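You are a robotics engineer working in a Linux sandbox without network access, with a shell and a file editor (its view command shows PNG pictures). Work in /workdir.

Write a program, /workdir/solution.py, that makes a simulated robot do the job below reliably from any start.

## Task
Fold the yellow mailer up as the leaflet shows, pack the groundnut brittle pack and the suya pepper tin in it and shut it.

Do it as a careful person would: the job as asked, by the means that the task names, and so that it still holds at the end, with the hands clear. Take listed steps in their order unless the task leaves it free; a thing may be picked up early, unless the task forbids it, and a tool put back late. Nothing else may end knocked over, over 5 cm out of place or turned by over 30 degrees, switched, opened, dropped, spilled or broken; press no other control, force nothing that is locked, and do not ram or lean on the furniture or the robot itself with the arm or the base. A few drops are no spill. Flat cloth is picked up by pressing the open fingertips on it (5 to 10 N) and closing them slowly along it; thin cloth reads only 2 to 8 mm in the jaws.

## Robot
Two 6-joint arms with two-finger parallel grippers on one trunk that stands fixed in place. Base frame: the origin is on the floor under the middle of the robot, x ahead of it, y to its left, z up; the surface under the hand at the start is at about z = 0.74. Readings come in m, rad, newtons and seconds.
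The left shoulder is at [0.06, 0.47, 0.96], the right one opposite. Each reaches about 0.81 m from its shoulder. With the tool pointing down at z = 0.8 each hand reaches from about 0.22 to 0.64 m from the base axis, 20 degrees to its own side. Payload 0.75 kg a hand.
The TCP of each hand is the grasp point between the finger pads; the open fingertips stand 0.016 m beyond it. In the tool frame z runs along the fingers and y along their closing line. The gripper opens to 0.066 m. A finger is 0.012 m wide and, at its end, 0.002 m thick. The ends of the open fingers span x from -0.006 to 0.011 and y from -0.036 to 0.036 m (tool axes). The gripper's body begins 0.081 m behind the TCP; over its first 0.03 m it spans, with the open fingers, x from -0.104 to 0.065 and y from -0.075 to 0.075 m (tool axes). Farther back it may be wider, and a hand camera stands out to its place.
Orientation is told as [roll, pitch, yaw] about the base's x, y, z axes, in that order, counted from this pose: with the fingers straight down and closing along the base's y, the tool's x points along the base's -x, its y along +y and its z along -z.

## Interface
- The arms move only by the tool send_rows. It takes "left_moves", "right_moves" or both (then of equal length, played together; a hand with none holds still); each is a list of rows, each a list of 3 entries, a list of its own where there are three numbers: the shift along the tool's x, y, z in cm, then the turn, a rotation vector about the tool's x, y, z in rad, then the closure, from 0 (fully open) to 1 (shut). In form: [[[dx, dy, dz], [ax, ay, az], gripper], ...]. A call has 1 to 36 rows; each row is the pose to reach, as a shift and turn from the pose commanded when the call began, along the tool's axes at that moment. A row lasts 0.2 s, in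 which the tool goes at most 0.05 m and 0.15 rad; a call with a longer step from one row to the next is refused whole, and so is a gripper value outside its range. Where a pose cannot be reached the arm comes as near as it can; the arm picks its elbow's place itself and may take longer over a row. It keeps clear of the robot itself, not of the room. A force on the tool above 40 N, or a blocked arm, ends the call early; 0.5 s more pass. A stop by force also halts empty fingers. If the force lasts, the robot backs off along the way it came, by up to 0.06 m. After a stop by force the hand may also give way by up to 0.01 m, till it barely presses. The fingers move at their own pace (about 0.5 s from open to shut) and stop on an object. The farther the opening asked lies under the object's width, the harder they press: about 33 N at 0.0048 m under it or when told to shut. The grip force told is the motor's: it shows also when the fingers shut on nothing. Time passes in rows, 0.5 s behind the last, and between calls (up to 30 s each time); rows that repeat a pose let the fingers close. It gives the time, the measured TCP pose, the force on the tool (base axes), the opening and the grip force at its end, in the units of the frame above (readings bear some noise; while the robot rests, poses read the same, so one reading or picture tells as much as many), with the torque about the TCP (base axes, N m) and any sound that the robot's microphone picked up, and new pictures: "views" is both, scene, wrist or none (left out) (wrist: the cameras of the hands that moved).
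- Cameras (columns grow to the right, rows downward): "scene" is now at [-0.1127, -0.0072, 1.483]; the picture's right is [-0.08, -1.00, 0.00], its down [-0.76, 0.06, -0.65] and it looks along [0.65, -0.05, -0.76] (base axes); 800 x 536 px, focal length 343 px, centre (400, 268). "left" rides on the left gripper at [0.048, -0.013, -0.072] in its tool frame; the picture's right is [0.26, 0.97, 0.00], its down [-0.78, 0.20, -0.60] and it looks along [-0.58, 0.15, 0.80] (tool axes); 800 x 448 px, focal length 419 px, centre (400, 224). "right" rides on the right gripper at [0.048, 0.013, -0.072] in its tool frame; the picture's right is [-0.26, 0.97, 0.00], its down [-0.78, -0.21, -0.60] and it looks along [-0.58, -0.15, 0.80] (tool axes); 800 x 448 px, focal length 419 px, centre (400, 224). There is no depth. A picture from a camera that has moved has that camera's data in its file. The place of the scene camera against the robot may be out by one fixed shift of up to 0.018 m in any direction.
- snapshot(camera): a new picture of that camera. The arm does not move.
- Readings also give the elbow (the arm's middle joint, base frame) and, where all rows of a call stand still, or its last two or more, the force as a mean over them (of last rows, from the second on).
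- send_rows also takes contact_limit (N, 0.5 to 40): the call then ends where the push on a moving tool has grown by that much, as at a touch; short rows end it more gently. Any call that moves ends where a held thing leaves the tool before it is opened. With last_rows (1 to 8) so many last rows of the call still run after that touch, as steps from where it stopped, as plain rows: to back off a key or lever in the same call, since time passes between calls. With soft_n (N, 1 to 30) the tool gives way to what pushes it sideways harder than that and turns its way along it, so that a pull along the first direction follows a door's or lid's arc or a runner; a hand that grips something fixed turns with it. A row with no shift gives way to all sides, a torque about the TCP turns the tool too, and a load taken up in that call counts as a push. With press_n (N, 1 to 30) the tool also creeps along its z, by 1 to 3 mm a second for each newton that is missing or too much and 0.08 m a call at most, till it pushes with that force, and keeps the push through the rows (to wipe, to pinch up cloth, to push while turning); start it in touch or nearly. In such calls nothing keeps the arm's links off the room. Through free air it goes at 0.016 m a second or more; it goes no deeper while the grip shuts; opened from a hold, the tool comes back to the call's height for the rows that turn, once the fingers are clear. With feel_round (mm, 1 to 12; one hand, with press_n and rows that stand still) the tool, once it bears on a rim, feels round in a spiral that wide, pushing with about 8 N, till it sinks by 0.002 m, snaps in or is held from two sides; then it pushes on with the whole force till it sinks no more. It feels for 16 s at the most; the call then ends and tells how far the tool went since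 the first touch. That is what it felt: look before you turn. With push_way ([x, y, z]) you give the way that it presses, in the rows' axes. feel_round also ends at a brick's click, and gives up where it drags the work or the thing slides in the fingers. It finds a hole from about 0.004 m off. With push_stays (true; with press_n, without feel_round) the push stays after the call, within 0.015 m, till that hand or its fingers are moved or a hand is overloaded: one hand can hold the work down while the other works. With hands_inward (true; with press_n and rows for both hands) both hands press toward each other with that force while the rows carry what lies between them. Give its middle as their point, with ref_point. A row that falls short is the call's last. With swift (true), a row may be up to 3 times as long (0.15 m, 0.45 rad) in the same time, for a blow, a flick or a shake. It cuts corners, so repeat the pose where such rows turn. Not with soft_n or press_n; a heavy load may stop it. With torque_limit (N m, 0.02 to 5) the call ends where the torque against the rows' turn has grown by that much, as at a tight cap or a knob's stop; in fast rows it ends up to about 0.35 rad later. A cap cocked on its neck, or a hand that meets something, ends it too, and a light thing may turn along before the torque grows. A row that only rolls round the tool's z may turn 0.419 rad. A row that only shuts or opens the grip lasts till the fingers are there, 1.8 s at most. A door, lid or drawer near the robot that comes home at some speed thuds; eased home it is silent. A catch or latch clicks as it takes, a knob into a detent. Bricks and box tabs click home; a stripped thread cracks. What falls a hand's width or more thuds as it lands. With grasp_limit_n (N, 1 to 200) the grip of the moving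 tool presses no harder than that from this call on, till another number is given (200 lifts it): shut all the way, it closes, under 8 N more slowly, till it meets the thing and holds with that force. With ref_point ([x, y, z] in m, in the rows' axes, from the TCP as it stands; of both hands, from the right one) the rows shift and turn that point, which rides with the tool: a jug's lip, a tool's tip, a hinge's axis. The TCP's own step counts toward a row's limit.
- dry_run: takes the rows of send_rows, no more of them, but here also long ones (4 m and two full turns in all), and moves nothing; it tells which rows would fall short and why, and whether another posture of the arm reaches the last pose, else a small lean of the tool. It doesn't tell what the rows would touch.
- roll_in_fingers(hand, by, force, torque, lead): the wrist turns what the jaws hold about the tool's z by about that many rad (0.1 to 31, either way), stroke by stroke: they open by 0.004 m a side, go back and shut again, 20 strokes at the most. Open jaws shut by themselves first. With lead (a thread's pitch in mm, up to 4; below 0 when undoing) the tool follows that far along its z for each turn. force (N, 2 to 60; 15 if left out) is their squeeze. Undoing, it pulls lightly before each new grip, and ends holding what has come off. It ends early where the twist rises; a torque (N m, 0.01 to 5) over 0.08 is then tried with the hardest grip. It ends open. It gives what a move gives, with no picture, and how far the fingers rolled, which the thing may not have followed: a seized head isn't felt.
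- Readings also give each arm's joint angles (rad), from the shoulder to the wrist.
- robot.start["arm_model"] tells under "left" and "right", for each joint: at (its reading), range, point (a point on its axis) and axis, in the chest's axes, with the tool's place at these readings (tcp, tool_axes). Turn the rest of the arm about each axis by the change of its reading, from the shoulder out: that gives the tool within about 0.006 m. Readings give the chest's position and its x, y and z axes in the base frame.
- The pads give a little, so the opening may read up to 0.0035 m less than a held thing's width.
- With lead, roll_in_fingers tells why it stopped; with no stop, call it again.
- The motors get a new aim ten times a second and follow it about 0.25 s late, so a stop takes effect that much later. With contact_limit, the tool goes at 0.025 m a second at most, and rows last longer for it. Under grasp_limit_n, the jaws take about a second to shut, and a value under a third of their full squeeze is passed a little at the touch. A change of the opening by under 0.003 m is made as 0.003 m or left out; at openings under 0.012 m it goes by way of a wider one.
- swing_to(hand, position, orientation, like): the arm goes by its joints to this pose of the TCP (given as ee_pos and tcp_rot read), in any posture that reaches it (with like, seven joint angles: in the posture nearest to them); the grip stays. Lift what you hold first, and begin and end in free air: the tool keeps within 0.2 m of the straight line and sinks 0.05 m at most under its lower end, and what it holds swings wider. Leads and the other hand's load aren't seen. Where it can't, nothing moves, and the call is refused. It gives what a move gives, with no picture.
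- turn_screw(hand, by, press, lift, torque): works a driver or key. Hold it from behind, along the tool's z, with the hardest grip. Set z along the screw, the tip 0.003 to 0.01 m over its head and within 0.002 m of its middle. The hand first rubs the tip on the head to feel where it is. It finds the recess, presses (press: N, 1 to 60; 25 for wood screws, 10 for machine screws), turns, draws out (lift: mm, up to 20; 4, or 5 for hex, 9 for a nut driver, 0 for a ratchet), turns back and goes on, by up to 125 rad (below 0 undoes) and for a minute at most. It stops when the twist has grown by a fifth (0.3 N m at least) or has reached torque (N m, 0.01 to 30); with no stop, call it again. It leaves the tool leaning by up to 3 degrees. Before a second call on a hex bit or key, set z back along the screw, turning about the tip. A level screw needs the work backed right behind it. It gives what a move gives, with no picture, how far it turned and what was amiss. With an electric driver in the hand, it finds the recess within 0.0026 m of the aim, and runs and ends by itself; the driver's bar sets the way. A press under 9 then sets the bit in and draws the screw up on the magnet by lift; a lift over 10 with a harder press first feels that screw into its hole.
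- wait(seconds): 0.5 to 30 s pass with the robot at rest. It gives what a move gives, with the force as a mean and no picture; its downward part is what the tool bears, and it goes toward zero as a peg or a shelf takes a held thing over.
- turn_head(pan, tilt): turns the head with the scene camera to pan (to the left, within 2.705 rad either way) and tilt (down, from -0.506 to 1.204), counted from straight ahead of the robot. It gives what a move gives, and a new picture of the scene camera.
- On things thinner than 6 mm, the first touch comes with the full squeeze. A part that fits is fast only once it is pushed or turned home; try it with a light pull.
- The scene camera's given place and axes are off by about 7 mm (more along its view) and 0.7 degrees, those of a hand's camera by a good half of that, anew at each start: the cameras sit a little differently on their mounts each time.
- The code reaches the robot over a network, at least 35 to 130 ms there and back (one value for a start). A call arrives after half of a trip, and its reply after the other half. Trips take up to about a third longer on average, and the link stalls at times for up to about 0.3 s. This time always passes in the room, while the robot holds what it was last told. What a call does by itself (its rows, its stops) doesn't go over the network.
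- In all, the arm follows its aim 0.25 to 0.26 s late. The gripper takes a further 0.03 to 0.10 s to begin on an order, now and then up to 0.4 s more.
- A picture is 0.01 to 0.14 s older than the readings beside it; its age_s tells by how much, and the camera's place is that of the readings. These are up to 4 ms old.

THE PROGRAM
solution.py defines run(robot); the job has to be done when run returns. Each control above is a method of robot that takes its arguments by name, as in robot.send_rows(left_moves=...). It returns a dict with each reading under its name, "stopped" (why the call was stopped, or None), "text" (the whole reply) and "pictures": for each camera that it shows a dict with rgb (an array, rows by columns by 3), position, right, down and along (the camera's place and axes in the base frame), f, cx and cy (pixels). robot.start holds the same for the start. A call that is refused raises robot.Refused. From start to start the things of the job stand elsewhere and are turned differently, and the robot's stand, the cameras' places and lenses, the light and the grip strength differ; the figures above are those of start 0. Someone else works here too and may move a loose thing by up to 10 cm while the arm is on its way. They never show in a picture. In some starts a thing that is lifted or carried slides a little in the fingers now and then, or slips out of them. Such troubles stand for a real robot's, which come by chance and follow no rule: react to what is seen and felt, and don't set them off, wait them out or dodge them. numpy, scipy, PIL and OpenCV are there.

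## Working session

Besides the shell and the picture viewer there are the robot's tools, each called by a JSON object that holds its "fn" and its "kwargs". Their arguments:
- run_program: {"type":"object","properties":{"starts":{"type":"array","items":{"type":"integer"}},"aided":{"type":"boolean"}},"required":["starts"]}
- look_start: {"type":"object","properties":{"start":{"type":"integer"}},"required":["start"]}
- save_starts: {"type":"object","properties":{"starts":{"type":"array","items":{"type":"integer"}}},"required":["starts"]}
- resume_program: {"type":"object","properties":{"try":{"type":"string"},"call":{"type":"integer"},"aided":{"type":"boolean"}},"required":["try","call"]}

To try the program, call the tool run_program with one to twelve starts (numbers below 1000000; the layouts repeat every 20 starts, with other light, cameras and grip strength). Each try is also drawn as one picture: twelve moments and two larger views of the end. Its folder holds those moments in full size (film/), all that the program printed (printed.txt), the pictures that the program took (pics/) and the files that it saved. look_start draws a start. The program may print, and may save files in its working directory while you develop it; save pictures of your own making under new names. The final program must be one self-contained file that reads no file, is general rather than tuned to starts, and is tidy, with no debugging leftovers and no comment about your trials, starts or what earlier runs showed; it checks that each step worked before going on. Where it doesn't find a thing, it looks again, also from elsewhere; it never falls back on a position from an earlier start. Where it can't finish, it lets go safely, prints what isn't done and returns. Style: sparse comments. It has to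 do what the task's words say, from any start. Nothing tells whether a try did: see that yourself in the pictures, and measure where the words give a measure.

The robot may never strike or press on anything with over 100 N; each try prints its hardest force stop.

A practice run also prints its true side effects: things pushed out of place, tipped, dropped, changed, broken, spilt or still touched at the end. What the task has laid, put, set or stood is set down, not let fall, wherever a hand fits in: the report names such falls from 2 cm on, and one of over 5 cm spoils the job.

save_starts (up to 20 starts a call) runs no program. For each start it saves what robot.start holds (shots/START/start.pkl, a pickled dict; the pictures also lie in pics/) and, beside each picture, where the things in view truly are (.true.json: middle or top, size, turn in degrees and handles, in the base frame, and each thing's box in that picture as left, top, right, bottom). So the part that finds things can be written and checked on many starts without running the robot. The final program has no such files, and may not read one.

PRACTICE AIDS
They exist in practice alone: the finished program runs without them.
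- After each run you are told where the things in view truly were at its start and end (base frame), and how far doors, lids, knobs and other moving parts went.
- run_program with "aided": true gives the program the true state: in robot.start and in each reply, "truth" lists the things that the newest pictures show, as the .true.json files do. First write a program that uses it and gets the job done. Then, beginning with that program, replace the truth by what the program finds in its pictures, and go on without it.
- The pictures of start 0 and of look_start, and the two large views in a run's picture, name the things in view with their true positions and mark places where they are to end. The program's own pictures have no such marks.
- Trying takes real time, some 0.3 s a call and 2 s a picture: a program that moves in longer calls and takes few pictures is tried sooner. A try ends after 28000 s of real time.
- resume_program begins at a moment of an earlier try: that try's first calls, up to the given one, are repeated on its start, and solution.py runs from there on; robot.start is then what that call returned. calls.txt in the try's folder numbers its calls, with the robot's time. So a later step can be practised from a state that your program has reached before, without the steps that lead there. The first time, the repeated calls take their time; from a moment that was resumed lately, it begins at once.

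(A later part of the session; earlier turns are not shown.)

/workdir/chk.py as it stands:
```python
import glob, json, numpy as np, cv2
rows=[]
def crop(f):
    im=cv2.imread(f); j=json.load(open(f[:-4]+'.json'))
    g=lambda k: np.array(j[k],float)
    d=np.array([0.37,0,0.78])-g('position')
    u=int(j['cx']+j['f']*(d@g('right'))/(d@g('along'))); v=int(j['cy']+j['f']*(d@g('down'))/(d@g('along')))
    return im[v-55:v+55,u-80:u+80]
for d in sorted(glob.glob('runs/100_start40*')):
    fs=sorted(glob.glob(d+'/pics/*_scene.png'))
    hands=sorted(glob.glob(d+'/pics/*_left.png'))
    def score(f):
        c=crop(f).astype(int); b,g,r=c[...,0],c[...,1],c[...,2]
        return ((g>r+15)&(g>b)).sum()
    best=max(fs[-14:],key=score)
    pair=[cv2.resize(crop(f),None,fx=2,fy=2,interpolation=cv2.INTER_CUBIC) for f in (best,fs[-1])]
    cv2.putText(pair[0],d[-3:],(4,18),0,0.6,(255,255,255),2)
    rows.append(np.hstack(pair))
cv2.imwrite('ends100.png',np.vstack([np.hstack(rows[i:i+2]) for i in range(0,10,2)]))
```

{"fn": "run_program", "kwargs": {"starts": [420,421,422,423,424,425,426,427,428,429]}}

```text
start 420: the program ran to its end; ended at 668 s after 242 calls; force stops 0; side effects: none; picture: runs/105_start420/film.png
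truly, at the start (base frame, m): yellow mailer middle [0.38, -0.142, 0.741], turned -28.0 degrees; groundnut brittle pack middle [0.423, -0.402, 0.749], turned 6.0 degrees; yellow mailer inside top [0.382, -0.139, 0.743], turned -28.0 degrees; suya pepper tin middle [0.563, 0.239, 0.749], turned -50.0 degrees; yellow mailer left lid wing middle [0.368, 0.071, 0.741], turned to 0.0 degrees (shut 90.0, open 0.0); yellow mailer left back ear middle [0.316, -0.006, 0.741], turned to 0.0 degrees (shut 90.0, open 0.0); yellow mailer lid middle [0.465, 0.018, 0.741], turned to -0.0 degrees (shut 90.0, open 0.0); yellow mailer back wall middle [0.423, -0.061, 0.741], turned to -0.0 degrees (shut 90.0, open 0.0); yellow mailer tuck flap middle [0.506, 0.094, 0.741], turned to -0.0 degrees (shut 90.0, open 0.0); yellow mailer left outer wall middle [0.265, -0.081, 0.741], turned to -0.0 degrees (shut 90.0, open 0.0); yellow mailer left wall top middle [0.233, -0.064, 0.741], turned to 0.0 degrees (shut 90.0, open 0.0); yellow mailer left inner wall middle [0.202, -0.048, 0.741], turned to 0.0 degrees (shut 90.0, open 0.0); yellow mailer right front ear middle [0.445, -0.279, 0.741], turned to -0.0 degrees (shut 90.0, open 0.0); yellow mailer front wall middle [0.338, -0.223, 0.741], turned to 0.0 degrees (shut 90.0, open 0.0); yellow mailer right lid wing middle [0.564, -0.034, 0.741], turned to 0.0 degrees (shut 90.0, open 0.0); yellow mailer right outer wall middle [0.496, -0.204, 0.741], turned to -0.0 degrees (shut 90.0, open 0.0)
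truly, at the end (base frame, m): yellow mailer right wall top middle [0.377, -0.101, 0.807], turned to 80.4 degrees (shut 90.0, open 0.0); yellow mailer left wall top middle [0.377, 0.09, 0.807], turned to 83.5 degrees (shut 90.0, open 0.0); yellow mailer right outer wall middle [0.377, -0.104, 0.774], turned to 89.7 degrees (shut 90.0, open 0.0); yellow mailer left outer wall middle [0.377, 0.093, 0.774], turned to 89.6 degrees (shut 90.0, open 0.0); yellow mailer right lid wing middle [0.378, -0.093, 0.78], turned to 89.1 degrees (shut 90.0, open 0.0); yellow mailer left lid wing middle [0.378, 0.082, 0.78], turned to 89.1 degrees (shut 90.0, open 0.0); yellow mailer right inner wall middle [0.377, -0.097, 0.776], turned to 98.9 degrees (shut 90.0, open 0.0); yellow mailer left inner wall middle [0.377, 0.086, 0.775], turned to 95.9 degrees (shut 90.0, open 0.0); yellow mailer lid middle [0.377, -0.006, 0.804], turned to 91.5 degrees (shut 90.0, open 0.0); yellow mailer front wall middle [0.317, -0.006, 0.774], turned to 89.4 degrees (shut 90.0, open 0.0); yellow mailer tuck flap middle [0.32, -0.006, 0.773], turned to 88.1 degrees (shut 90.0, open 0.0); yellow mailer back wall middle [0.435, -0.006, 0.774], turned to 90.8 degrees (shut 90.0, open 0.0)
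truly, parts that move: yellow mailer left lid wing turns from 90 (shut) to 0 (open) degrees: 0 at the start, -3.7 to 90.5 on the way, 89.1 at the end; yellow mailer left back ear turns from 90 (shut) to 0 (open) degrees: 0 at the start, -0.1 to 168.3 on the way, 89.5 at the end; yellow mailer lid turns from 90 (shut) to 0 (open) degrees: -0 at the start, -34.5 to 91.5 on the way, 91.5 at the end; yellow mailer back wall turns from 90 (shut) to 0 (open) degrees: -0 at the start, -0 to 92.3 on the way, 90.8 at the end; yellow mailer tuck flap turns from 90 (shut) to 0 (open) degrees: -0 at the start, -3.8 to 125.1 on the way, 88.1 at the end; yellow mailer left outer wall turns from 90 (shut) to 0 (open) degrees: -0 at the start, -0 to 90.4 on the way, 89.6 at the end; yellow mailer left wall top turns from 90 (shut) to 0 (open) degrees: 0 at the start, 0 to 98.3 on the way, 83.5 at the end; yellow mailer left inner wall turns from 90 (shut) to 0 (open) degrees: 0 at the start, 0 to 104.9 on the way, 95.9 at the end
The mailer is folded, packed and shut.

start 421: the program ran to its end; ended at 736 s after 268 calls; force stops 0; side effects: none; picture: runs/105_start421/film.png
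truly, at the start (base frame, m): yellow mailer middle [0.319, 0.087, 0.741], turned -100.0 degrees; groundnut brittle pack middle [0.526, -0.193, 0.749], turned -97.0 degrees; yellow mailer inside top [0.323, 0.086, 0.743], turned -100.0 degrees; suya pepper tin middle [0.56, 0.285, 0.749], turned 7.0 degrees; yellow mailer right inner wall middle [0.285, -0.112, 0.741], turned to 0.0 degrees (shut 90.0, open 0.0); yellow mailer right wall top middle [0.291, -0.078, 0.741], turned to 0.0 degrees (shut 90.0, open 0.0); yellow mailer left outer wall middle [0.341, 0.216, 0.741], turned to -0.0 degrees (shut 90.0, open 0.0); yellow mailer right outer wall middle [0.297, -0.042, 0.741], turned to -0.0 degrees (shut 90.0, open 0.0); yellow mailer right back ear middle [0.387, -0.048, 0.741], turned to 0.0 degrees (shut 90.0, open 0.0); yellow mailer left back ear middle [0.428, 0.191, 0.741], turned to 0.0 degrees (shut 90.0, open 0.0); yellow mailer left wall top middle [0.347, 0.251, 0.741], turned to 0.0 degrees (shut 90.0, open 0.0); yellow mailer left inner wall middle [0.353, 0.286, 0.741], turned to 0.0 degrees (shut 90.0, open 0.0); yellow mailer back wall middle [0.409, 0.071, 0.741], turned to -0.0 degrees (shut 90.0, open 0.0); yellow mailer left front ear middle [0.25, 0.221, 0.741], turned to -0.0 degrees (shut 90.0, open 0.0); yellow mailer right front ear middle [0.21, -0.018, 0.741], turned to -0.0 degrees (shut 90.0, open 0.0); yellow mailer right lid wing middle [0.48, -0.053, 0.741], turned to 0.0 degrees (shut 90.0, open 0.0)
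truly, at the end (base frame, m): yellow mailer right wall top middle [0.37, -0.094, 0.807], turned to 82.9 degrees (shut 90.0, open 0.0); yellow mailer left wall top middle [0.364, 0.096, 0.807], turned to 80.5 degrees (shut 90.0, open 0.0); yellow mailer right outer wall middle [0.37, -0.097, 0.774], turned to 89.6 degrees (shut 90.0, open 0.0); yellow mailer left outer wall middle [0.364, 0.1, 0.774], turned to 89.6 degrees (shut 90.0, open 0.0); yellow mailer right lid wing middle [0.371, -0.086, 0.78], turned to 89.1 degrees (shut 90.0, open 0.0); yellow mailer left lid wing middle [0.365, 0.089, 0.78], turned to 89.1 degrees (shut 90.0, open 0.0); yellow mailer right inner wall middle [0.37, -0.09, 0.775], turned to 96.4 degrees (shut 90.0, open 0.0); yellow mailer left inner wall middle [0.364, 0.093, 0.776], turned to 98.8 degrees (shut 90.0, open 0.0); yellow mailer lid middle [0.367, 0.001, 0.804], turned to 91.2 degrees (shut 90.0, open 0.0); yellow mailer front wall middle [0.307, -0.001, 0.774], turned to 89.3 degrees (shut 90.0, open 0.0); yellow mailer tuck flap middle [0.311, -0.001, 0.773], turned to 88.4 degrees (shut 90.0, open 0.0); yellow mailer back wall middle [0.425, 0.003, 0.774], turned to 91.1 degrees (shut 90.0, open 0.0); leaflet middle [0.739, 0.371, 0.873], turned -96.0 degrees
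truly, parts that move: yellow mailer right inner wall turns from 90 (shut) to 0 (open) degrees: 0 at the start, 0 to 106.6 on the way, 96.4 at the end; yellow mailer right wall top turns from 90 (shut) to 0 (open) degrees: 0 at the start, -0.1 to 98.2 on the way, 82.9 at the end; yellow mailer left outer wall turns from 90 (shut) to 0 (open) degrees: -0 at the start, -0 to 90.4 on the way, 89.6 at the end; yellow mailer right outer wall turns from 90 (shut) to 0 (open) degrees: -0 at the start, -0 to 90.4 on the way, 89.6 at the end; yellow mailer right back ear turns from 90 (shut) to 0 (open) degrees: 0 at the start, 0 to 168.8 on the way, 89.5 at the end; yellow mailer left back ear turns from 90 (shut) to 0 (open) degrees: 0 at the start, 0 to 167.6 on the way, 89.5 at the end; yellow mailer left wall top turns from 90 (shut) to 0 (open) degrees: 0 at the start, -0.1 to 98.4 on the way, 80.5 at the end; yellow mailer left inner wall turns from 90 (shut) to 0 (open) degrees: 0 at the start, 0 to 110.7 on the way, 98.8 at the end
The mailer is folded, packed and shut.

start 422: the program ran to its end; ended at 667 s after 244 calls; force stops 0; side effects: none; picture: runs/105_start422/film.png
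truly, at the start (base frame, m): yellow mailer middle [0.314, -0.02, 0.741], turned -76.0 degrees; groundnut brittle pack middle [0.414, -0.39, 0.749], turned -125.0 degrees; yellow mailer inside top [0.318, -0.019, 0.743], turned -76.0 degrees; suya pepper tin middle [0.368, 0.26, 0.749], turned 120.0 degrees; yellow mailer right inner wall middle [0.364, -0.216, 0.741], turned to 0.0 degrees (shut 90.0, open 0.0); yellow mailer right wall top middle [0.355, -0.181, 0.741], turned to 0.0 degrees (shut 90.0, open 0.0); yellow mailer right outer wall middle [0.347, -0.147, 0.741], turned to -0.0 degrees (shut 90.0, open 0.0); yellow mailer left back ear middle [0.372, 0.12, 0.741], turned to 0.0 degrees (shut 90.0, open 0.0); yellow mailer left outer wall middle [0.282, 0.107, 0.741], turned to -0.0 degrees (shut 90.0, open 0.0); yellow mailer back wall middle [0.403, 0.003, 0.741], turned to -0.0 degrees (shut 90.0, open 0.0); yellow mailer right front ear middle [0.257, -0.159, 0.741], turned to -0.0 degrees (shut 90.0, open 0.0); yellow mailer left wall top middle [0.273, 0.142, 0.741], turned to 0.0 degrees (shut 90.0, open 0.0); yellow mailer right back ear middle [0.432, -0.115, 0.741], turned to 0.0 degrees (shut 90.0, open 0.0); yellow mailer left inner wall middle [0.265, 0.176, 0.741], turned to 0.0 degrees (shut 90.0, open 0.0); yellow mailer left lid wing middle [0.463, 0.133, 0.741], turned to 0.0 degrees (shut 90.0, open 0.0); yellow mailer left front ear middle [0.197, 0.076, 0.741], turned to -0.0 degrees (shut 90.0, open 0.0)
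truly, at the end (base frame, m): yellow mailer left wall top middle [0.374, 0.094, 0.807], turned to 80.8 degrees (shut 90.0, open 0.0); yellow mailer right wall top middle [0.376, -0.096, 0.807], turned to 82.7 degrees (shut 90.0, open 0.0); yellow mailer left outer wall middle [0.374, 0.098, 0.774], turned to 89.6 degrees (shut 90.0, open 0.0); yellow mailer right outer wall middle [0.376, -0.099, 0.774], turned to 89.6 degrees (shut 90.0, open 0.0); yellow mailer left lid wing middle [0.375, 0.087, 0.78], turned to 89.1 degrees (shut 90.0, open 0.0); yellow mailer left inner wall middle [0.374, 0.091, 0.776], turned to 98.5 degrees (shut 90.0, open 0.0); yellow mailer right lid wing middle [0.377, -0.088, 0.78], turned to 89.1 degrees (shut 90.0, open 0.0); yellow mailer right inner wall middle [0.376, -0.092, 0.775], turned to 96.7 degrees (shut 90.0, open 0.0); yellow mailer lid middle [0.376, -0.001, 0.804], turned to 91.5 degrees (shut 90.0, open 0.0); yellow mailer front wall middle [0.316, -0.001, 0.774], turned to 89.4 degrees (shut 90.0, open 0.0); yellow mailer tuck flap middle [0.319, -0.001, 0.773], turned to 88.1 degrees (shut 90.0, open 0.0); yellow mailer back wall middle [0.433, 0.0, 0.774], turned to 90.8 degrees (shut 90.0, open 0.0); leaflet middle [0.663, 0.337, 0.873], turned -75.0 degrees
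truly, parts that move: yellow mailer right inner wall turns from 90 (shut) to 0 (open) degrees: 0 at the start, 0 to 109.6 on the way, 96.7 at the end; yellow mailer right wall top turns from 90 (shut) to 0 (open) degrees: 0 at the start, 0 to 98.3 on the way, 82.7 at the end; yellow mailer right outer wall turns from 90 (shut) to 0 (open) degrees: -0 at the start, -0 to 90.4 on the way, 89.6 at the end; yellow mailer left back ear turns from 90 (shut) to 0 (open) degrees: 0 at the start, 0 to 172 on the way, 89.5 at the end; yellow mailer left outer wall turns from 90 (shut) to 0 (open) degrees: -0 at the start, -0.2 to 90.4 on the way, 89.6 at the end; yellow mailer back wall turns from 90 (shut) to 0 (open) degrees: -0 at the start, -0 to 92.3 on the way, 90.8 at the end; yellow mailer right front ear turns from 90 (shut) to 0 (open) degrees: -0 at the start, -30.3 to 169.5 on the way, 89.5 at the end; yellow mailer left wall top turns from 90 (shut) to 0 (open) degrees: 0 at the start, 0 to 99.3 on the way, 80.8 at the end
The mailer is folded, packed and shut.

start 423: the program ran to its end; ended at 664 s after 243 calls; force stops 0; side effects: none; picture: runs/105_start423/film.png
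truly, at the start (base frame, m): yellow mailer middle [0.324, -0.098, 0.741], turned -61.0 degrees; groundnut brittle pack middle [0.546, -0.266, 0.749], turned 15.0 degrees; yellow mailer inside top [0.327, -0.096, 0.743], turned -61.0 degrees; suya pepper tin middle [0.509, 0.209, 0.749], turned -52.0 degrees; yellow mailer left back ear middle [0.344, 0.052, 0.741], turned to 0.0 degrees (shut 90.0, open 0.0); yellow mailer left lid wing middle [0.429, 0.088, 0.741], turned to 0.0 degrees (shut 90.0, open 0.0); yellow mailer left wall top middle [0.243, 0.049, 0.741], turned to 0.0 degrees (shut 90.0, open 0.0); yellow mailer left outer wall middle [0.26, 0.017, 0.741], turned to -0.0 degrees (shut 90.0, open 0.0); yellow mailer left inner wall middle [0.226, 0.079, 0.741], turned to 0.0 degrees (shut 90.0, open 0.0); yellow mailer right outer wall middle [0.387, -0.212, 0.741], turned to -0.0 degrees (shut 90.0, open 0.0); yellow mailer right wall top middle [0.404, -0.244, 0.741], turned to 0.0 degrees (shut 90.0, open 0.0); yellow mailer back wall middle [0.404, -0.053, 0.741], turned to -0.0 degrees (shut 90.0, open 0.0); yellow mailer right front ear middle [0.303, -0.247, 0.741], turned to -0.0 degrees (shut 90.0, open 0.0); yellow mailer right inner wall middle [0.421, -0.275, 0.741], turned to 0.0 degrees (shut 90.0, open 0.0); yellow mailer lid middle [0.482, -0.01, 0.741], turned to -0.0 degrees (shut 90.0, open 0.0); yellow mailer right back ear middle [0.461, -0.16, 0.741], turned to 0.0 degrees (shut 90.0, open 0.0)
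truly, at the end (base frame, m): yellow mailer right wall top middle [0.368, -0.091, 0.807], turned to 81.4 degrees (shut 90.0, open 0.0); yellow mailer left wall top middle [0.362, 0.1, 0.807], turned to 83.4 degrees (shut 90.0, open 0.0); yellow mailer right outer wall middle [0.368, -0.094, 0.774], turned to 89.6 degrees (shut 90.0, open 0.0); yellow mailer left outer wall middle [0.362, 0.103, 0.774], turned to 89.6 degrees (shut 90.0, open 0.0); yellow mailer right lid wing middle [0.369, -0.083, 0.78], turned to 89.1 degrees (shut 90.0, open 0.0); yellow mailer left lid wing middle [0.363, 0.092, 0.78], turned to 89.1 degrees (shut 90.0, open 0.0); yellow mailer right inner wall middle [0.368, -0.087, 0.776], turned to 97.9 degrees (shut 90.0, open 0.0); yellow mailer left inner wall middle [0.362, 0.096, 0.775], turned to 96.0 degrees (shut 90.0, open 0.0); yellow mailer lid middle [0.366, 0.004, 0.804], turned to 91.5 degrees (shut 90.0, open 0.0); yellow mailer front wall middle [0.306, 0.002, 0.774], turned to 89.4 degrees (shut 90.0, open 0.0); yellow mailer tuck flap middle [0.309, 0.003, 0.773], turned to 88.1 degrees (shut 90.0, open 0.0); yellow mailer back wall middle [0.424, 0.006, 0.774], turned to 90.8 degrees (shut 90.0, open 0.0); leaflet middle [0.716, 0.415, 0.873], turned -86.0 degrees
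truly, parts that move: yellow mailer left back ear turns from 90 (shut) to 0 (open) degrees: 0 at the start, 0 to 167.9 on the way, 89.5 at the end; yellow mailer left lid wing turns from 90 (shut) to 0 (open) degrees: 0 at the start, -4.3 to 91.3 on the way, 89.1 at the end; yellow mailer left wall top turns from 90 (shut) to 0 (open) degrees: 0 at the start, 0 to 98.5 on the way, 83.4 at the end; yellow mailer left outer wall turns from 90 (shut) to 0 (open) degrees: -0 at the start, -0 to 90.4 on the way, 89.6 at the end; yellow mailer left inner wall turns from 90 (shut) to 0 (open) degrees: 0 at the start, 0 to 110.3 on the way, 96 at the end; yellow mailer right outer wall turns from 90 (shut) to 0 (open) degrees: -0 at the start, -0.1 to 90.4 on the way, 89.6 at the end; yellow mailer right wall top turns from 90 (shut) to 0 (open) degrees: 0 at the start, 0 to 98.4 on the way, 81.4 at the end; yellow mailer back wall turns from 90 (shut) to 0 (open) degrees: -0 at the start, -0.1 to 92.3 on the way, 90.8 at the end
The mailer is folded, packed and shut.

start 424: the program ran to its end; ended at 806 s after 294 calls; force stops 0; side effects: none; picture: runs/105_start424/film.png
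truly, at the start (base frame, m): yellow mailer middle [0.277, 0.084, 0.741], turned -101.0 degrees; groundnut brittle pack middle [0.599, -0.177, 0.749], turned 88.0 degrees; yellow mailer inside top [0.281, 0.083, 0.743], turned -101.0 degrees; suya pepper tin middle [0.473, 0.272, 0.749], turned -44.0 degrees; yellow mailer left back ear middle [0.389, 0.185, 0.741], turned to 0.0 degrees (shut 90.0, open 0.0); yellow mailer left wall top middle [0.309, 0.248, 0.741], turned to 0.0 degrees (shut 90.0, open 0.0); yellow mailer left inner wall middle [0.316, 0.282, 0.741], turned to 0.0 degrees (shut 90.0, open 0.0); yellow mailer left outer wall middle [0.302, 0.212, 0.741], turned to -0.0 degrees (shut 90.0, open 0.0); yellow mailer left lid wing middle [0.477, 0.157, 0.741], turned to 0.0 degrees (shut 90.0, open 0.0); yellow mailer back wall middle [0.366, 0.066, 0.741], turned to -0.0 degrees (shut 90.0, open 0.0); yellow mailer left front ear middle [0.212, 0.22, 0.741], turned to -0.0 degrees (shut 90.0, open 0.0); yellow mailer lid middle [0.455, 0.048, 0.741], turned to -0.0 degrees (shut 90.0, open 0.0); yellow mailer front wall middle [0.187, 0.102, 0.741], turned to 0.0 degrees (shut 90.0, open 0.0); yellow mailer tuck flap middle [0.539, 0.032, 0.741], turned to -0.0 degrees (shut 90.0, open 0.0); yellow mailer right back ear middle [0.341, -0.053, 0.741], turned to 0.0 degrees (shut 90.0, open 0.0); yellow mailer right lid wing middle [0.433, -0.061, 0.741], turned to 0.0 degrees (shut 90.0, open 0.0)
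truly, at the end (base frame, m): yellow mailer left wall top middle [0.362, 0.101, 0.807], turned to 80.7 degrees (shut 90.0, open 0.0); yellow mailer right wall top middle [0.375, -0.089, 0.807], turned to 82.6 degrees (shut 90.0, open 0.0); yellow mailer right outer wall middle [0.375, -0.092, 0.774], turned to 89.6 degrees (shut 90.0, open 0.0); yellow mailer left outer wall middle [0.362, 0.105, 0.774], turned to 89.6 degrees (shut 90.0, open 0.0); yellow mailer left lid wing middle [0.364, 0.094, 0.78], turned to 89.1 degrees (shut 90.0, open 0.0); yellow mailer right lid wing middle [0.376, -0.081, 0.78], turned to 89.1 degrees (shut 90.0, open 0.0); yellow mailer left inner wall middle [0.362, 0.098, 0.776], turned to 98.6 degrees (shut 90.0, open 0.0); yellow mailer right inner wall middle [0.375, -0.085, 0.775], turned to 96.7 degrees (shut 90.0, open 0.0); yellow mailer lid middle [0.369, 0.006, 0.804], turned to 91.5 degrees (shut 90.0, open 0.0); yellow mailer front wall middle [0.31, 0.002, 0.774], turned to 89.4 degrees (shut 90.0, open 0.0); yellow mailer tuck flap middle [0.313, 0.002, 0.773], turned to 88.1 degrees (shut 90.0, open 0.0); yellow mailer back wall middle [0.427, 0.01, 0.774], turned to 90.8 degrees (shut 90.0, open 0.0); leaflet middle [0.755, 0.268, 0.873], turned -80.0 degrees
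truly, parts that move: yellow mailer left back ear turns from 90 (shut) to 0 (open) degrees: 0 at the start, 0 to 169.7 on the way, 89.5 at the end; yellow mailer left wall top turns from 90 (shut) to 0 (open) degrees: 0 at the start, -0.1 to 98.4 on the way, 80.7 at the end; yellow mailer left inner wall turns from 90 (shut) to 0 (open) degrees: 0 at the start, 0 to 107.1 on the way, 98.6 at the end; yellow mailer left outer wall turns from 90 (shut) to 0 (open) degrees: -0 at the start, -0.1 to 90.4 on the way, 89.6 at the end; yellow mailer left lid wing turns from 90 (shut) to 0 (open) degrees: 0 at the start, 0 to 90.9 on the way, 89.1 at the end; yellow mailer back wall turns from 90 (shut) to 0 (open) degrees: -0 at the start, -0.1 to 92.3 on the way, 90.8 at the end; yellow mailer left front ear turns from 90 (shut) to 0 (open) degrees: -0 at the start, -31.6 to 170.5 on the way, 89.5 at the end; yellow mailer lid turns from 90 (shut) to 0 (open) degrees: -0 at the start, -34.4 to 91.5 on the way, 91.5 at the end
The mailer is folded, packed and shut.

start 425: the program ran to its end; ended at 796 s after 295 calls; force stops 0; side effects: none; picture: runs/105_start425/film.png
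truly, at the start (base frame, m): yellow mailer middle [0.396, -0.092, 0.741], turned -130.0 degrees; groundnut brittle pack middle [0.464, -0.383, 0.749], turned 91.0 degrees; yellow mailer inside top [0.399, -0.095, 0.743], turned -130.0 degrees; suya pepper tin middle [0.417, 0.206, 0.749], turned 48.0 degrees; yellow mailer left front ear middle [0.405, 0.059, 0.741], turned to -0.0 degrees (shut 90.0, open 0.0); yellow mailer right back ear middle [0.387, -0.243, 0.741], turned to 0.0 degrees (shut 90.0, open 0.0); yellow mailer right outer wall middle [0.312, -0.193, 0.741], turned to -0.0 degrees (shut 90.0, open 0.0); yellow mailer right wall top middle [0.289, -0.22, 0.741], turned to 0.0 degrees (shut 90.0, open 0.0); yellow mailer right inner wall middle [0.266, -0.247, 0.741], turned to 0.0 degrees (shut 90.0, open 0.0); yellow mailer front wall middle [0.326, -0.034, 0.741], turned to 0.0 degrees (shut 90.0, open 0.0); yellow mailer left outer wall middle [0.48, 0.008, 0.741], turned to -0.0 degrees (shut 90.0, open 0.0); yellow mailer right lid wing middle [0.464, -0.294, 0.741], turned to 0.0 degrees (shut 90.0, open 0.0); yellow mailer left wall top middle [0.503, 0.036, 0.741], turned to 0.0 degrees (shut 90.0, open 0.0); yellow mailer right front ear middle [0.249, -0.127, 0.741], turned to -0.0 degrees (shut 90.0, open 0.0); yellow mailer back wall middle [0.466, -0.151, 0.741], turned to -0.0 degrees (shut 90.0, open 0.0); yellow mailer left inner wall middle [0.526, 0.063, 0.741], turned to 0.0 degrees (shut 90.0, open 0.0)
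truly, at the end (base frame, m): yellow mailer right wall top middle [0.383, -0.1, 0.807], turned to 81.1 degrees (shut 90.0, open 0.0); yellow mailer left wall top middle [0.377, 0.09, 0.807], turned to 80.4 degrees (shut 90.0, open 0.0); yellow mailer right outer wall middle [0.383, -0.103, 0.774], turned to 89.6 degrees (shut 90.0, open 0.0); yellow mailer left outer wall middle [0.376, 0.094, 0.774], turned to 89.6 degrees (shut 90.0, open 0.0); yellow mailer right lid wing middle [0.384, -0.092, 0.78], turned to 89.1 degrees (shut 90.0, open 0.0); yellow mailer left lid wing middle [0.378, 0.083, 0.78], turned to 89.1 degrees (shut 90.0, open 0.0); yellow mailer right inner wall middle [0.383, -0.096, 0.776], turned to 98.2 degrees (shut 90.0, open 0.0); yellow mailer left inner wall middle [0.377, 0.087, 0.776], turned to 98.8 degrees (shut 90.0, open 0.0); yellow mailer lid middle [0.381, -0.005, 0.804], turned to 91.5 degrees (shut 90.0, open 0.0); yellow mailer front wall middle [0.321, -0.007, 0.774], turned to 89.4 degrees (shut 90.0, open 0.0); yellow mailer tuck flap middle [0.324, -0.007, 0.773], turned to 88.1 degrees (shut 90.0, open 0.0); yellow mailer back wall middle [0.438, -0.003, 0.774], turned to 90.8 degrees (shut 90.0, open 0.0)
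truly, parts that move: yellow mailer left front ear turns from 90 (shut) to 0 (open) degrees: -0 at the start, -36 to 169.6 on the way, 89.5 at the end; yellow mailer right back ear turns from 90 (shut) to 0 (open) degrees: 0 at the start, 0 to 169.8 on the way, 89.5 at the end; yellow mailer right outer wall turns from 90 (shut) to 0 (open) degrees: -0 at the start, -0 to 90.4 on the way, 89.6 at the end; yellow mailer right wall top turns from 90 (shut) to 0 (open) degrees: 0 at the start, -0.2 to 98.2 on the way, 81.1 at the end; yellow mailer right inner wall turns from 90 (shut) to 0 (open) degrees: 0 at the start, 0 to 110.2 on the way, 98.2 at the end; yellow mailer front wall turns from 90 (shut) to 0 (open) degrees: 0 at the start, 0 to 150.2 on the way, 89.4 at the end; yellow mailer left outer wall turns from 90 (shut) to 0 (open) degrees: -0 at the start, -0 to 90.4 on the way, 89.6 at the end; yellow mailer right lid wing turns from 90 (shut) to 0 (open) degrees: 0 at the start, -3.4 to 91.5 on the way, 89.1 at the end
The mailer is folded, packed and shut.

start 426: the program ran to its end; ended at 743 s after 275 calls; force stops 1, the hardest at 40 N; side effects: none; picture: runs/105_start426/film.png
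truly, at the start (base frame, m): yellow mailer middle [0.289, 0.003, 0.741], turned -95.0 degrees; groundnut brittle pack middle [0.474, -0.292, 0.749], turned 38.0 degrees; yellow mailer inside top [0.293, 0.003, 0.743], turned -95.0 degrees; suya pepper tin middle [0.467, 0.274, 0.749], turned 111.0 degrees; yellow mailer left back ear middle [0.389, 0.117, 0.741], turned to 0.0 degrees (shut 90.0, open 0.0); yellow mailer left wall top middle [0.303, 0.17, 0.741], turned to 0.0 degrees (shut 90.0, open 0.0); yellow mailer left outer wall middle [0.3, 0.134, 0.741], turned to -0.0 degrees (shut 90.0, open 0.0); yellow mailer left inner wall middle [0.306, 0.205, 0.741], turned to 0.0 degrees (shut 90.0, open 0.0); yellow mailer left lid wing middle [0.48, 0.099, 0.741], turned to 0.0 degrees (shut 90.0, open 0.0); yellow mailer back wall middle [0.381, -0.004, 0.741], turned to -0.0 degrees (shut 90.0, open 0.0); yellow mailer right back ear middle [0.369, -0.125, 0.741], turned to 0.0 degrees (shut 90.0, open 0.0); yellow mailer lid middle [0.47, -0.012, 0.741], turned to -0.0 degrees (shut 90.0, open 0.0); yellow mailer left front ear middle [0.209, 0.132, 0.741], turned to -0.0 degrees (shut 90.0, open 0.0); yellow mailer right outer wall middle [0.278, -0.127, 0.741], turned to -0.0 degrees (shut 90.0, open 0.0); yellow mailer right wall top middle [0.276, -0.163, 0.741], turned to 0.0 degrees (shut 90.0, open 0.0); yellow mailer right inner wall middle [0.273, -0.198, 0.741], turned to 0.0 degrees (shut 90.0, open 0.0)
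truly, at the end (base frame, m): yellow mailer right wall top middle [0.379, -0.092, 0.807], turned to 80.2 degrees (shut 90.0, open 0.0); yellow mailer left wall top middle [0.377, 0.099, 0.807], turned to 83.3 degrees (shut 90.0, open 0.0); yellow mailer right outer wall middle [0.379, -0.095, 0.774], turned to 89.7 degrees (shut 90.0, open 0.0); yellow mailer left outer wall middle [0.377, 0.102, 0.774], turned to 89.6 degrees (shut 90.0, open 0.0); yellow mailer right lid wing middle [0.38, -0.084, 0.78], turned to 89.1 degrees (shut 90.0, open 0.0); yellow mailer left lid wing middle [0.378, 0.091, 0.78], turned to 89.1 degrees (shut 90.0, open 0.0); yellow mailer right inner wall middle [0.379, -0.088, 0.776], turned to 99.1 degrees (shut 90.0, open 0.0); yellow mailer left inner wall middle [0.377, 0.095, 0.775], turned to 96.1 degrees (shut 90.0, open 0.0); yellow mailer lid middle [0.379, 0.003, 0.804], turned to 91.5 degrees (shut 90.0, open 0.0); yellow mailer front wall middle [0.319, 0.003, 0.774], turned to 89.4 degrees (shut 90.0, open 0.0); yellow mailer tuck flap middle [0.322, 0.003, 0.773], turned to 88.1 degrees (shut 90.0, open 0.0); yellow mailer back wall middle [0.437, 0.004, 0.774], turned to 90.8 degrees (shut 90.0, open 0.0); leaflet middle [0.689, 0.282, 0.873], turned -99.0 degrees
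truly, parts that move: yellow mailer left back ear turns from 90 (shut) to 0 (open) degrees: 0 at the start, 0 to 168.6 on the way, 89.5 at the end; yellow mailer left wall top turns from 90 (shut) to 0 (open) degrees: 0 at the start, -0.1 to 98.1 on the way, 83.3 at the end; yellow mailer left outer wall turns from 90 (shut) to 0 (open) degrees: -0 at the start, -0 to 90.4 on the way, 89.6 at the end; yellow mailer left inner wall turns from 90 (shut) to 0 (open) degrees: 0 at the start, 0 to 109.9 on the way, 96.1 at the end; yellow mailer left lid wing turns from 90 (shut) to 0 (open) degrees: 0 at the start, -3.5 to 90.8 on the way, 89.1 at the end; yellow mailer back wall turns from 90 (shut) to 0 (open) degrees: -0 at the start, -0.1 to 92.3 on the way, 90.8 at the end; yellow mailer right back ear turns from 90 (shut) to 0 (open) degrees: 0 at the start, 0 to 165.4 on the way, 89.5 at the end; yellow mailer lid turns from 90 (shut) to 0 (open) degrees: -0 at the start, -34.5 to 91.5 on the way, 91.5 at the end
The mailer is folded, packed and shut.

start 427: the program ran to its end; ended at 797 s after 286 calls; force stops 0; side effects: none; picture: runs/105_start427/film.png
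truly, at the start (base frame, m): yellow mailer middle [0.326, 0.051, 0.741], turned -53.0 degrees; groundnut brittle pack middle [0.649, -0.106, 0.749], turned 170.0 degrees; yellow mailer inside top [0.329, 0.054, 0.743], turned -53.0 degrees; suya pepper tin middle [0.467, 0.34, 0.749], turned -117.0 degrees; yellow mailer left lid wing middle [0.404, 0.25, 0.741], turned to 0.0 degrees (shut 90.0, open 0.0); yellow mailer left back ear middle [0.324, 0.202, 0.741], turned to 0.0 degrees (shut 90.0, open 0.0); yellow mailer lid middle [0.471, 0.161, 0.741], turned to -0.0 degrees (shut 90.0, open 0.0); yellow mailer tuck flap middle [0.539, 0.213, 0.741], turned to -0.0 degrees (shut 90.0, open 0.0); yellow mailer back wall middle [0.399, 0.107, 0.741], turned to -0.0 degrees (shut 90.0, open 0.0); yellow mailer left outer wall middle [0.247, 0.155, 0.741], turned to -0.0 degrees (shut 90.0, open 0.0); yellow mailer left wall top middle [0.225, 0.184, 0.741], turned to 0.0 degrees (shut 90.0, open 0.0); yellow mailer right lid wing middle [0.538, 0.073, 0.741], turned to 0.0 degrees (shut 90.0, open 0.0); yellow mailer left inner wall middle [0.204, 0.212, 0.741], turned to 0.0 degrees (shut 90.0, open 0.0); yellow mailer right back ear middle [0.471, 0.009, 0.741], turned to 0.0 degrees (shut 90.0, open 0.0); leaflet middle [0.752, 0.293, 0.873], turned -86.0 degrees; yellow mailer front wall middle [0.254, -0.004, 0.741], turned to 0.0 degrees (shut 90.0, open 0.0)
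truly, at the end (base frame, m): yellow mailer right wall top middle [0.37, -0.1, 0.807], turned to 82.9 degrees (shut 90.0, open 0.0); yellow mailer left wall top middle [0.372, 0.09, 0.807], turned to 80.5 degrees (shut 90.0, open 0.0); yellow mailer right outer wall middle [0.37, -0.104, 0.774], turned to 89.6 degrees (shut 90.0, open 0.0); yellow mailer right lid wing middle [0.371, -0.093, 0.78], turned to 89.1 degrees (shut 90.0, open 0.0); yellow mailer left outer wall middle [0.372, 0.093, 0.774], turned to 89.6 degrees (shut 90.0, open 0.0); yellow mailer right inner wall middle [0.37, -0.097, 0.775], turned to 96.4 degrees (shut 90.0, open 0.0); yellow mailer left lid wing middle [0.373, 0.082, 0.78], turned to 89.1 degrees (shut 90.0, open 0.0); yellow mailer left inner wall middle [0.372, 0.086, 0.776], turned to 98.8 degrees (shut 90.0, open 0.0); yellow mailer lid middle [0.372, -0.005, 0.804], turned to 91.5 degrees (shut 90.0, open 0.0); yellow mailer front wall middle [0.312, -0.004, 0.774], turned to 89.4 degrees (shut 90.0, open 0.0); yellow mailer tuck flap middle [0.315, -0.005, 0.773], turned to 88.1 degrees (shut 90.0, open 0.0); yellow mailer back wall middle [0.43, -0.006, 0.774], turned to 90.8 degrees (shut 90.0, open 0.0); leaflet middle [0.752, 0.293, 0.873], turned -86.0 degrees
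truly, parts that move: yellow mailer left lid wing turns from 90 (shut) to 0 (open) degrees: 0 at the start, 0 to 90.6 on the way, 89.1 at the end; yellow mailer left back ear turns from 90 (shut) to 0 (open) degrees: 0 at the start, 0 to 168.8 on the way, 89.5 at the end; yellow mailer lid turns from 90 (shut) to 0 (open) degrees: -0 at the start, -34.8 to 91.5 on the way, 91.5 at the end; yellow mailer tuck flap turns from 90 (shut) to 0 (open) degrees: -0 at the start, -3.8 to 125.8 on the way, 88.1 at the end; yellow mailer back wall turns from 90 (shut) to 0 (open) degrees: -0 at the start, -0.1 to 92.3 on the way, 90.8 at the end; yellow mailer left outer wall turns from 90 (shut) to 0 (open) degrees: -0 at the start, -0 to 90.4 on the way, 89.6 at the end; yellow mailer left wall top turns from 90 (shut) to 0 (open) degrees: 0 at the start, -0.1 to 98.4 on the way, 80.5 at the end; yellow mailer right lid wing turns from 90 (shut) to 0 (open) degrees: 0 at the start, -3.4 to 91.2 on the way, 89.1 at the end
The mailer is folded, packed and shut.

start 428: the program ran to its end; ended at 696 s after 249 calls; force stops 0; side effects: none; picture: runs/105_start428/film.png
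truly, at the start (base frame, m): yellow mailer middle [0.382, 0.054, 0.741], turned -51.0 degrees; groundnut brittle pack middle [0.612, -0.193, 0.749], turned -64.0 degrees; yellow mailer inside top [0.385, 0.056, 0.743], turned -51.0 degrees; suya pepper tin middle [0.409, 0.412, 0.749], turned -42.0 degrees; yellow mailer left back ear middle [0.375, 0.205, 0.741], turned to 0.0 degrees (shut 90.0, open 0.0); yellow mailer left lid wing middle [0.453, 0.255, 0.741], turned to 0.0 degrees (shut 90.0, open 0.0); yellow mailer left outer wall middle [0.299, 0.155, 0.741], turned to -0.0 degrees (shut 90.0, open 0.0); yellow mailer left wall top middle [0.277, 0.183, 0.741], turned to 0.0 degrees (shut 90.0, open 0.0); yellow mailer back wall middle [0.453, 0.112, 0.741], turned to -0.0 degrees (shut 90.0, open 0.0); yellow mailer lid middle [0.523, 0.168, 0.741], turned to -0.0 degrees (shut 90.0, open 0.0); yellow mailer left inner wall middle [0.254, 0.21, 0.741], turned to 0.0 degrees (shut 90.0, open 0.0); yellow mailer right front ear middle [0.389, -0.097, 0.741], turned to -0.0 degrees (shut 90.0, open 0.0); yellow mailer front wall middle [0.311, -0.004, 0.741], turned to 0.0 degrees (shut 90.0, open 0.0); yellow mailer tuck flap middle [0.59, 0.223, 0.741], turned to -0.0 degrees (shut 90.0, open 0.0); yellow mailer right outer wall middle [0.465, -0.048, 0.741], turned to -0.0 degrees (shut 90.0, open 0.0); yellow mailer right wall top middle [0.487, -0.076, 0.741], turned to 0.0 degrees (shut 90.0, open 0.0)
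truly, at the end (base frame, m): yellow mailer left wall top middle [0.361, 0.096, 0.807], turned to 80.5 degrees (shut 90.0, open 0.0); yellow mailer right wall top middle [0.364, -0.094, 0.807], turned to 82.6 degrees (shut 90.0, open 0.0); yellow mailer left outer wall middle [0.361, 0.1, 0.774], turned to 89.6 degrees (shut 90.0, open 0.0); yellow mailer left lid wing middle [0.362, 0.089, 0.78], turned to 89.1 degrees (shut 90.0, open 0.0); yellow mailer left inner wall middle [0.361, 0.093, 0.776], turned to 98.8 degrees (shut 90.0, open 0.0); yellow mailer right outer wall middle [0.364, -0.097, 0.774], turned to 89.6 degrees (shut 90.0, open 0.0); yellow mailer right lid wing middle [0.365, -0.086, 0.78], turned to 89.1 degrees (shut 90.0, open 0.0); yellow mailer right inner wall middle [0.363, -0.09, 0.775], turned to 96.7 degrees (shut 90.0, open 0.0); yellow mailer lid middle [0.363, 0.001, 0.804], turned to 91.5 degrees (shut 90.0, open 0.0); yellow mailer front wall middle [0.303, 0.001, 0.774], turned to 89.4 degrees (shut 90.0, open 0.0); yellow mailer tuck flap middle [0.306, 0.001, 0.773], turned to 88.1 degrees (shut 90.0, open 0.0); yellow mailer back wall middle [0.421, 0.002, 0.774], turned to 90.8 degrees (shut 90.0, open 0.0); leaflet middle [0.689, 0.47, 0.873], turned -81.0 degrees
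truly, parts that move: yellow mailer left back ear turns from 90 (shut) to 0 (open) degrees: 0 at the start, 0 to 169 on the way, 89.5 at the end; yellow mailer left lid wing turns from 90 (shut) to 0 (open) degrees: 0 at the start, 0 to 90.6 on the way, 89.1 at the end; yellow mailer left outer wall turns from 90 (shut) to 0 (open) degrees: -0 at the start, -0 to 90.4 on the way, 89.6 at the end; yellow mailer left wall top turns from 90 (shut) to 0 (open) degrees: 0 at the start, 0 to 98.4 on the way, 80.5 at the end; yellow mailer back wall turns from 90 (shut) to 0 (open) degrees: -0 at the start, -0 to 92.3 on the way, 90.8 at the end; yellow mailer lid turns from 90 (shut) to 0 (open) degrees: -0 at the start, -34.5 to 91.5 on the way, 91.5 at the end; yellow mailer left inner wall turns from 90 (shut) to 0 (open) degrees: 0 at the start, 0 to 110.5 on the way, 98.8 at the end; yellow mailer right front ear turns from 90 (shut) to 0 (open) degrees: -0 at the start, -23.1 to 169.1 on the way, 89.5 at the end
The mailer is folded, packed and shut.

start 429: the program ran to its end; ended at 708 s after 258 calls; force stops 0; side effects: none; picture: runs/105_start429/film.png
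truly, at the start (base frame, m): yellow mailer middle [0.362, 0.117, 0.741], turned -69.0 degrees; groundnut brittle pack middle [0.523, -0.172, 0.749], turned 175.0 degrees; yellow mailer inside top [0.366, 0.118, 0.743], turned -69.0 degrees; suya pepper tin middle [0.448, 0.384, 0.749], turned 86.0 degrees; yellow mailer left back ear middle [0.402, 0.263, 0.741], turned to 0.0 degrees (shut 90.0, open 0.0); yellow mailer left inner wall middle [0.288, 0.305, 0.741], turned to 0.0 degrees (shut 90.0, open 0.0); yellow mailer left wall top middle [0.301, 0.272, 0.741], turned to 0.0 degrees (shut 90.0, open 0.0); yellow mailer left lid wing middle [0.491, 0.287, 0.741], turned to 0.0 degrees (shut 90.0, open 0.0); yellow mailer left outer wall middle [0.314, 0.239, 0.741], turned to -0.0 degrees (shut 90.0, open 0.0); yellow mailer back wall middle [0.447, 0.15, 0.741], turned to -0.0 degrees (shut 90.0, open 0.0); yellow mailer left front ear middle [0.234, 0.197, 0.741], turned to -0.0 degrees (shut 90.0, open 0.0); yellow mailer lid middle [0.531, 0.183, 0.741], turned to -0.0 degrees (shut 90.0, open 0.0); yellow mailer right front ear middle [0.322, -0.029, 0.741], turned to -0.0 degrees (shut 90.0, open 0.0); yellow mailer front wall middle [0.277, 0.084, 0.741], turned to 0.0 degrees (shut 90.0, open 0.0); yellow mailer right outer wall middle [0.41, -0.005, 0.741], turned to -0.0 degrees (shut 90.0, open 0.0); yellow mailer tuck flap middle [0.611, 0.215, 0.741], turned to -0.0 degrees (shut 90.0, open 0.0)
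truly, at the end (base frame, m): yellow mailer right wall top middle [0.372, -0.101, 0.807], turned to 80.4 degrees (shut 90.0, open 0.0); yellow mailer left wall top middle [0.37, 0.09, 0.807], turned to 83.2 degrees (shut 90.0, open 0.0); yellow mailer right outer wall middle [0.372, -0.104, 0.774], turned to 89.6 degrees (shut 90.0, open 0.0); yellow mailer left outer wall middle [0.37, 0.093, 0.774], turned to 89.6 degrees (shut 90.0, open 0.0); yellow mailer right lid wing middle [0.373, -0.093, 0.78], turned to 89.1 degrees (shut 90.0, open 0.0); yellow mailer right inner wall middle [0.372, -0.097, 0.776], turned to 98.9 degrees (shut 90.0, open 0.0); yellow mailer left lid wing middle [0.371, 0.082, 0.78], turned to 89.1 degrees (shut 90.0, open 0.0); yellow mailer left inner wall middle [0.37, 0.086, 0.775], turned to 96.2 degrees (shut 90.0, open 0.0); yellow mailer lid middle [0.372, -0.005, 0.804], turned to 91.5 degrees (shut 90.0, open 0.0); yellow mailer front wall middle [0.312, -0.006, 0.774], turned to 89.4 degrees (shut 90.0, open 0.0); yellow mailer tuck flap middle [0.315, -0.006, 0.773], turned to 88.1 degrees (shut 90.0, open 0.0); yellow mailer back wall middle [0.43, -0.005, 0.774], turned to 90.8 degrees (shut 90.0, open 0.0); leaflet middle [0.778, 0.264, 0.873], turned -92.0 degrees
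truly, parts that move: yellow mailer left back ear turns from 90 (shut) to 0 (open) degrees: 0 at the start, 0 to 168.2 on the way, 89.5 at the end; yellow mailer left inner wall turns from 90 (shut) to 0 (open) degrees: 0 at the start, 0 to 105.3 on the way, 96.2 at the end; yellow mailer left wall top turns from 90 (shut) to 0 (open) degrees: 0 at the start, -0.1 to 98.3 on the way, 83.2 at the end; yellow mailer left lid wing turns from 90 (shut) to 0 (open) degrees: 0 at the start, -3.6 to 90.3 on the way, 89.1 at the end; yellow mailer left outer wall turns from 90 (shut) to 0 (open) degrees: -0 at the start, -0 to 90.4 on the way, 89.6 at the end; yellow mailer back wall turns from 90 (shut) to 0 (open) degrees: -0 at the start, -0.1 to 92.3 on the way, 90.8 at the end; yellow mailer left front ear turns from 90 (shut) to 0 (open) degrees: -0 at the start, -33.4 to 171.1 on the way, 89.5 at the end; yellow mailer lid turns from 90 (shut) to 0 (open) degrees: -0 at the start, -34.6 to 91.5 on the way, 91.5 at the end
The mailer is folded, packed and shut.
```

```bash
cd /workdir && sed -i "s#runs/100_start40\*#runs/'+__import__('sys').argv[1]+'_start*#; s#'ends100.png'#'ends%s.png'%__import__('sys').argv[1]#" chk.py && python3 chk.py 105 && cmp solution.py final_c.py
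```

```text
(no output)
```

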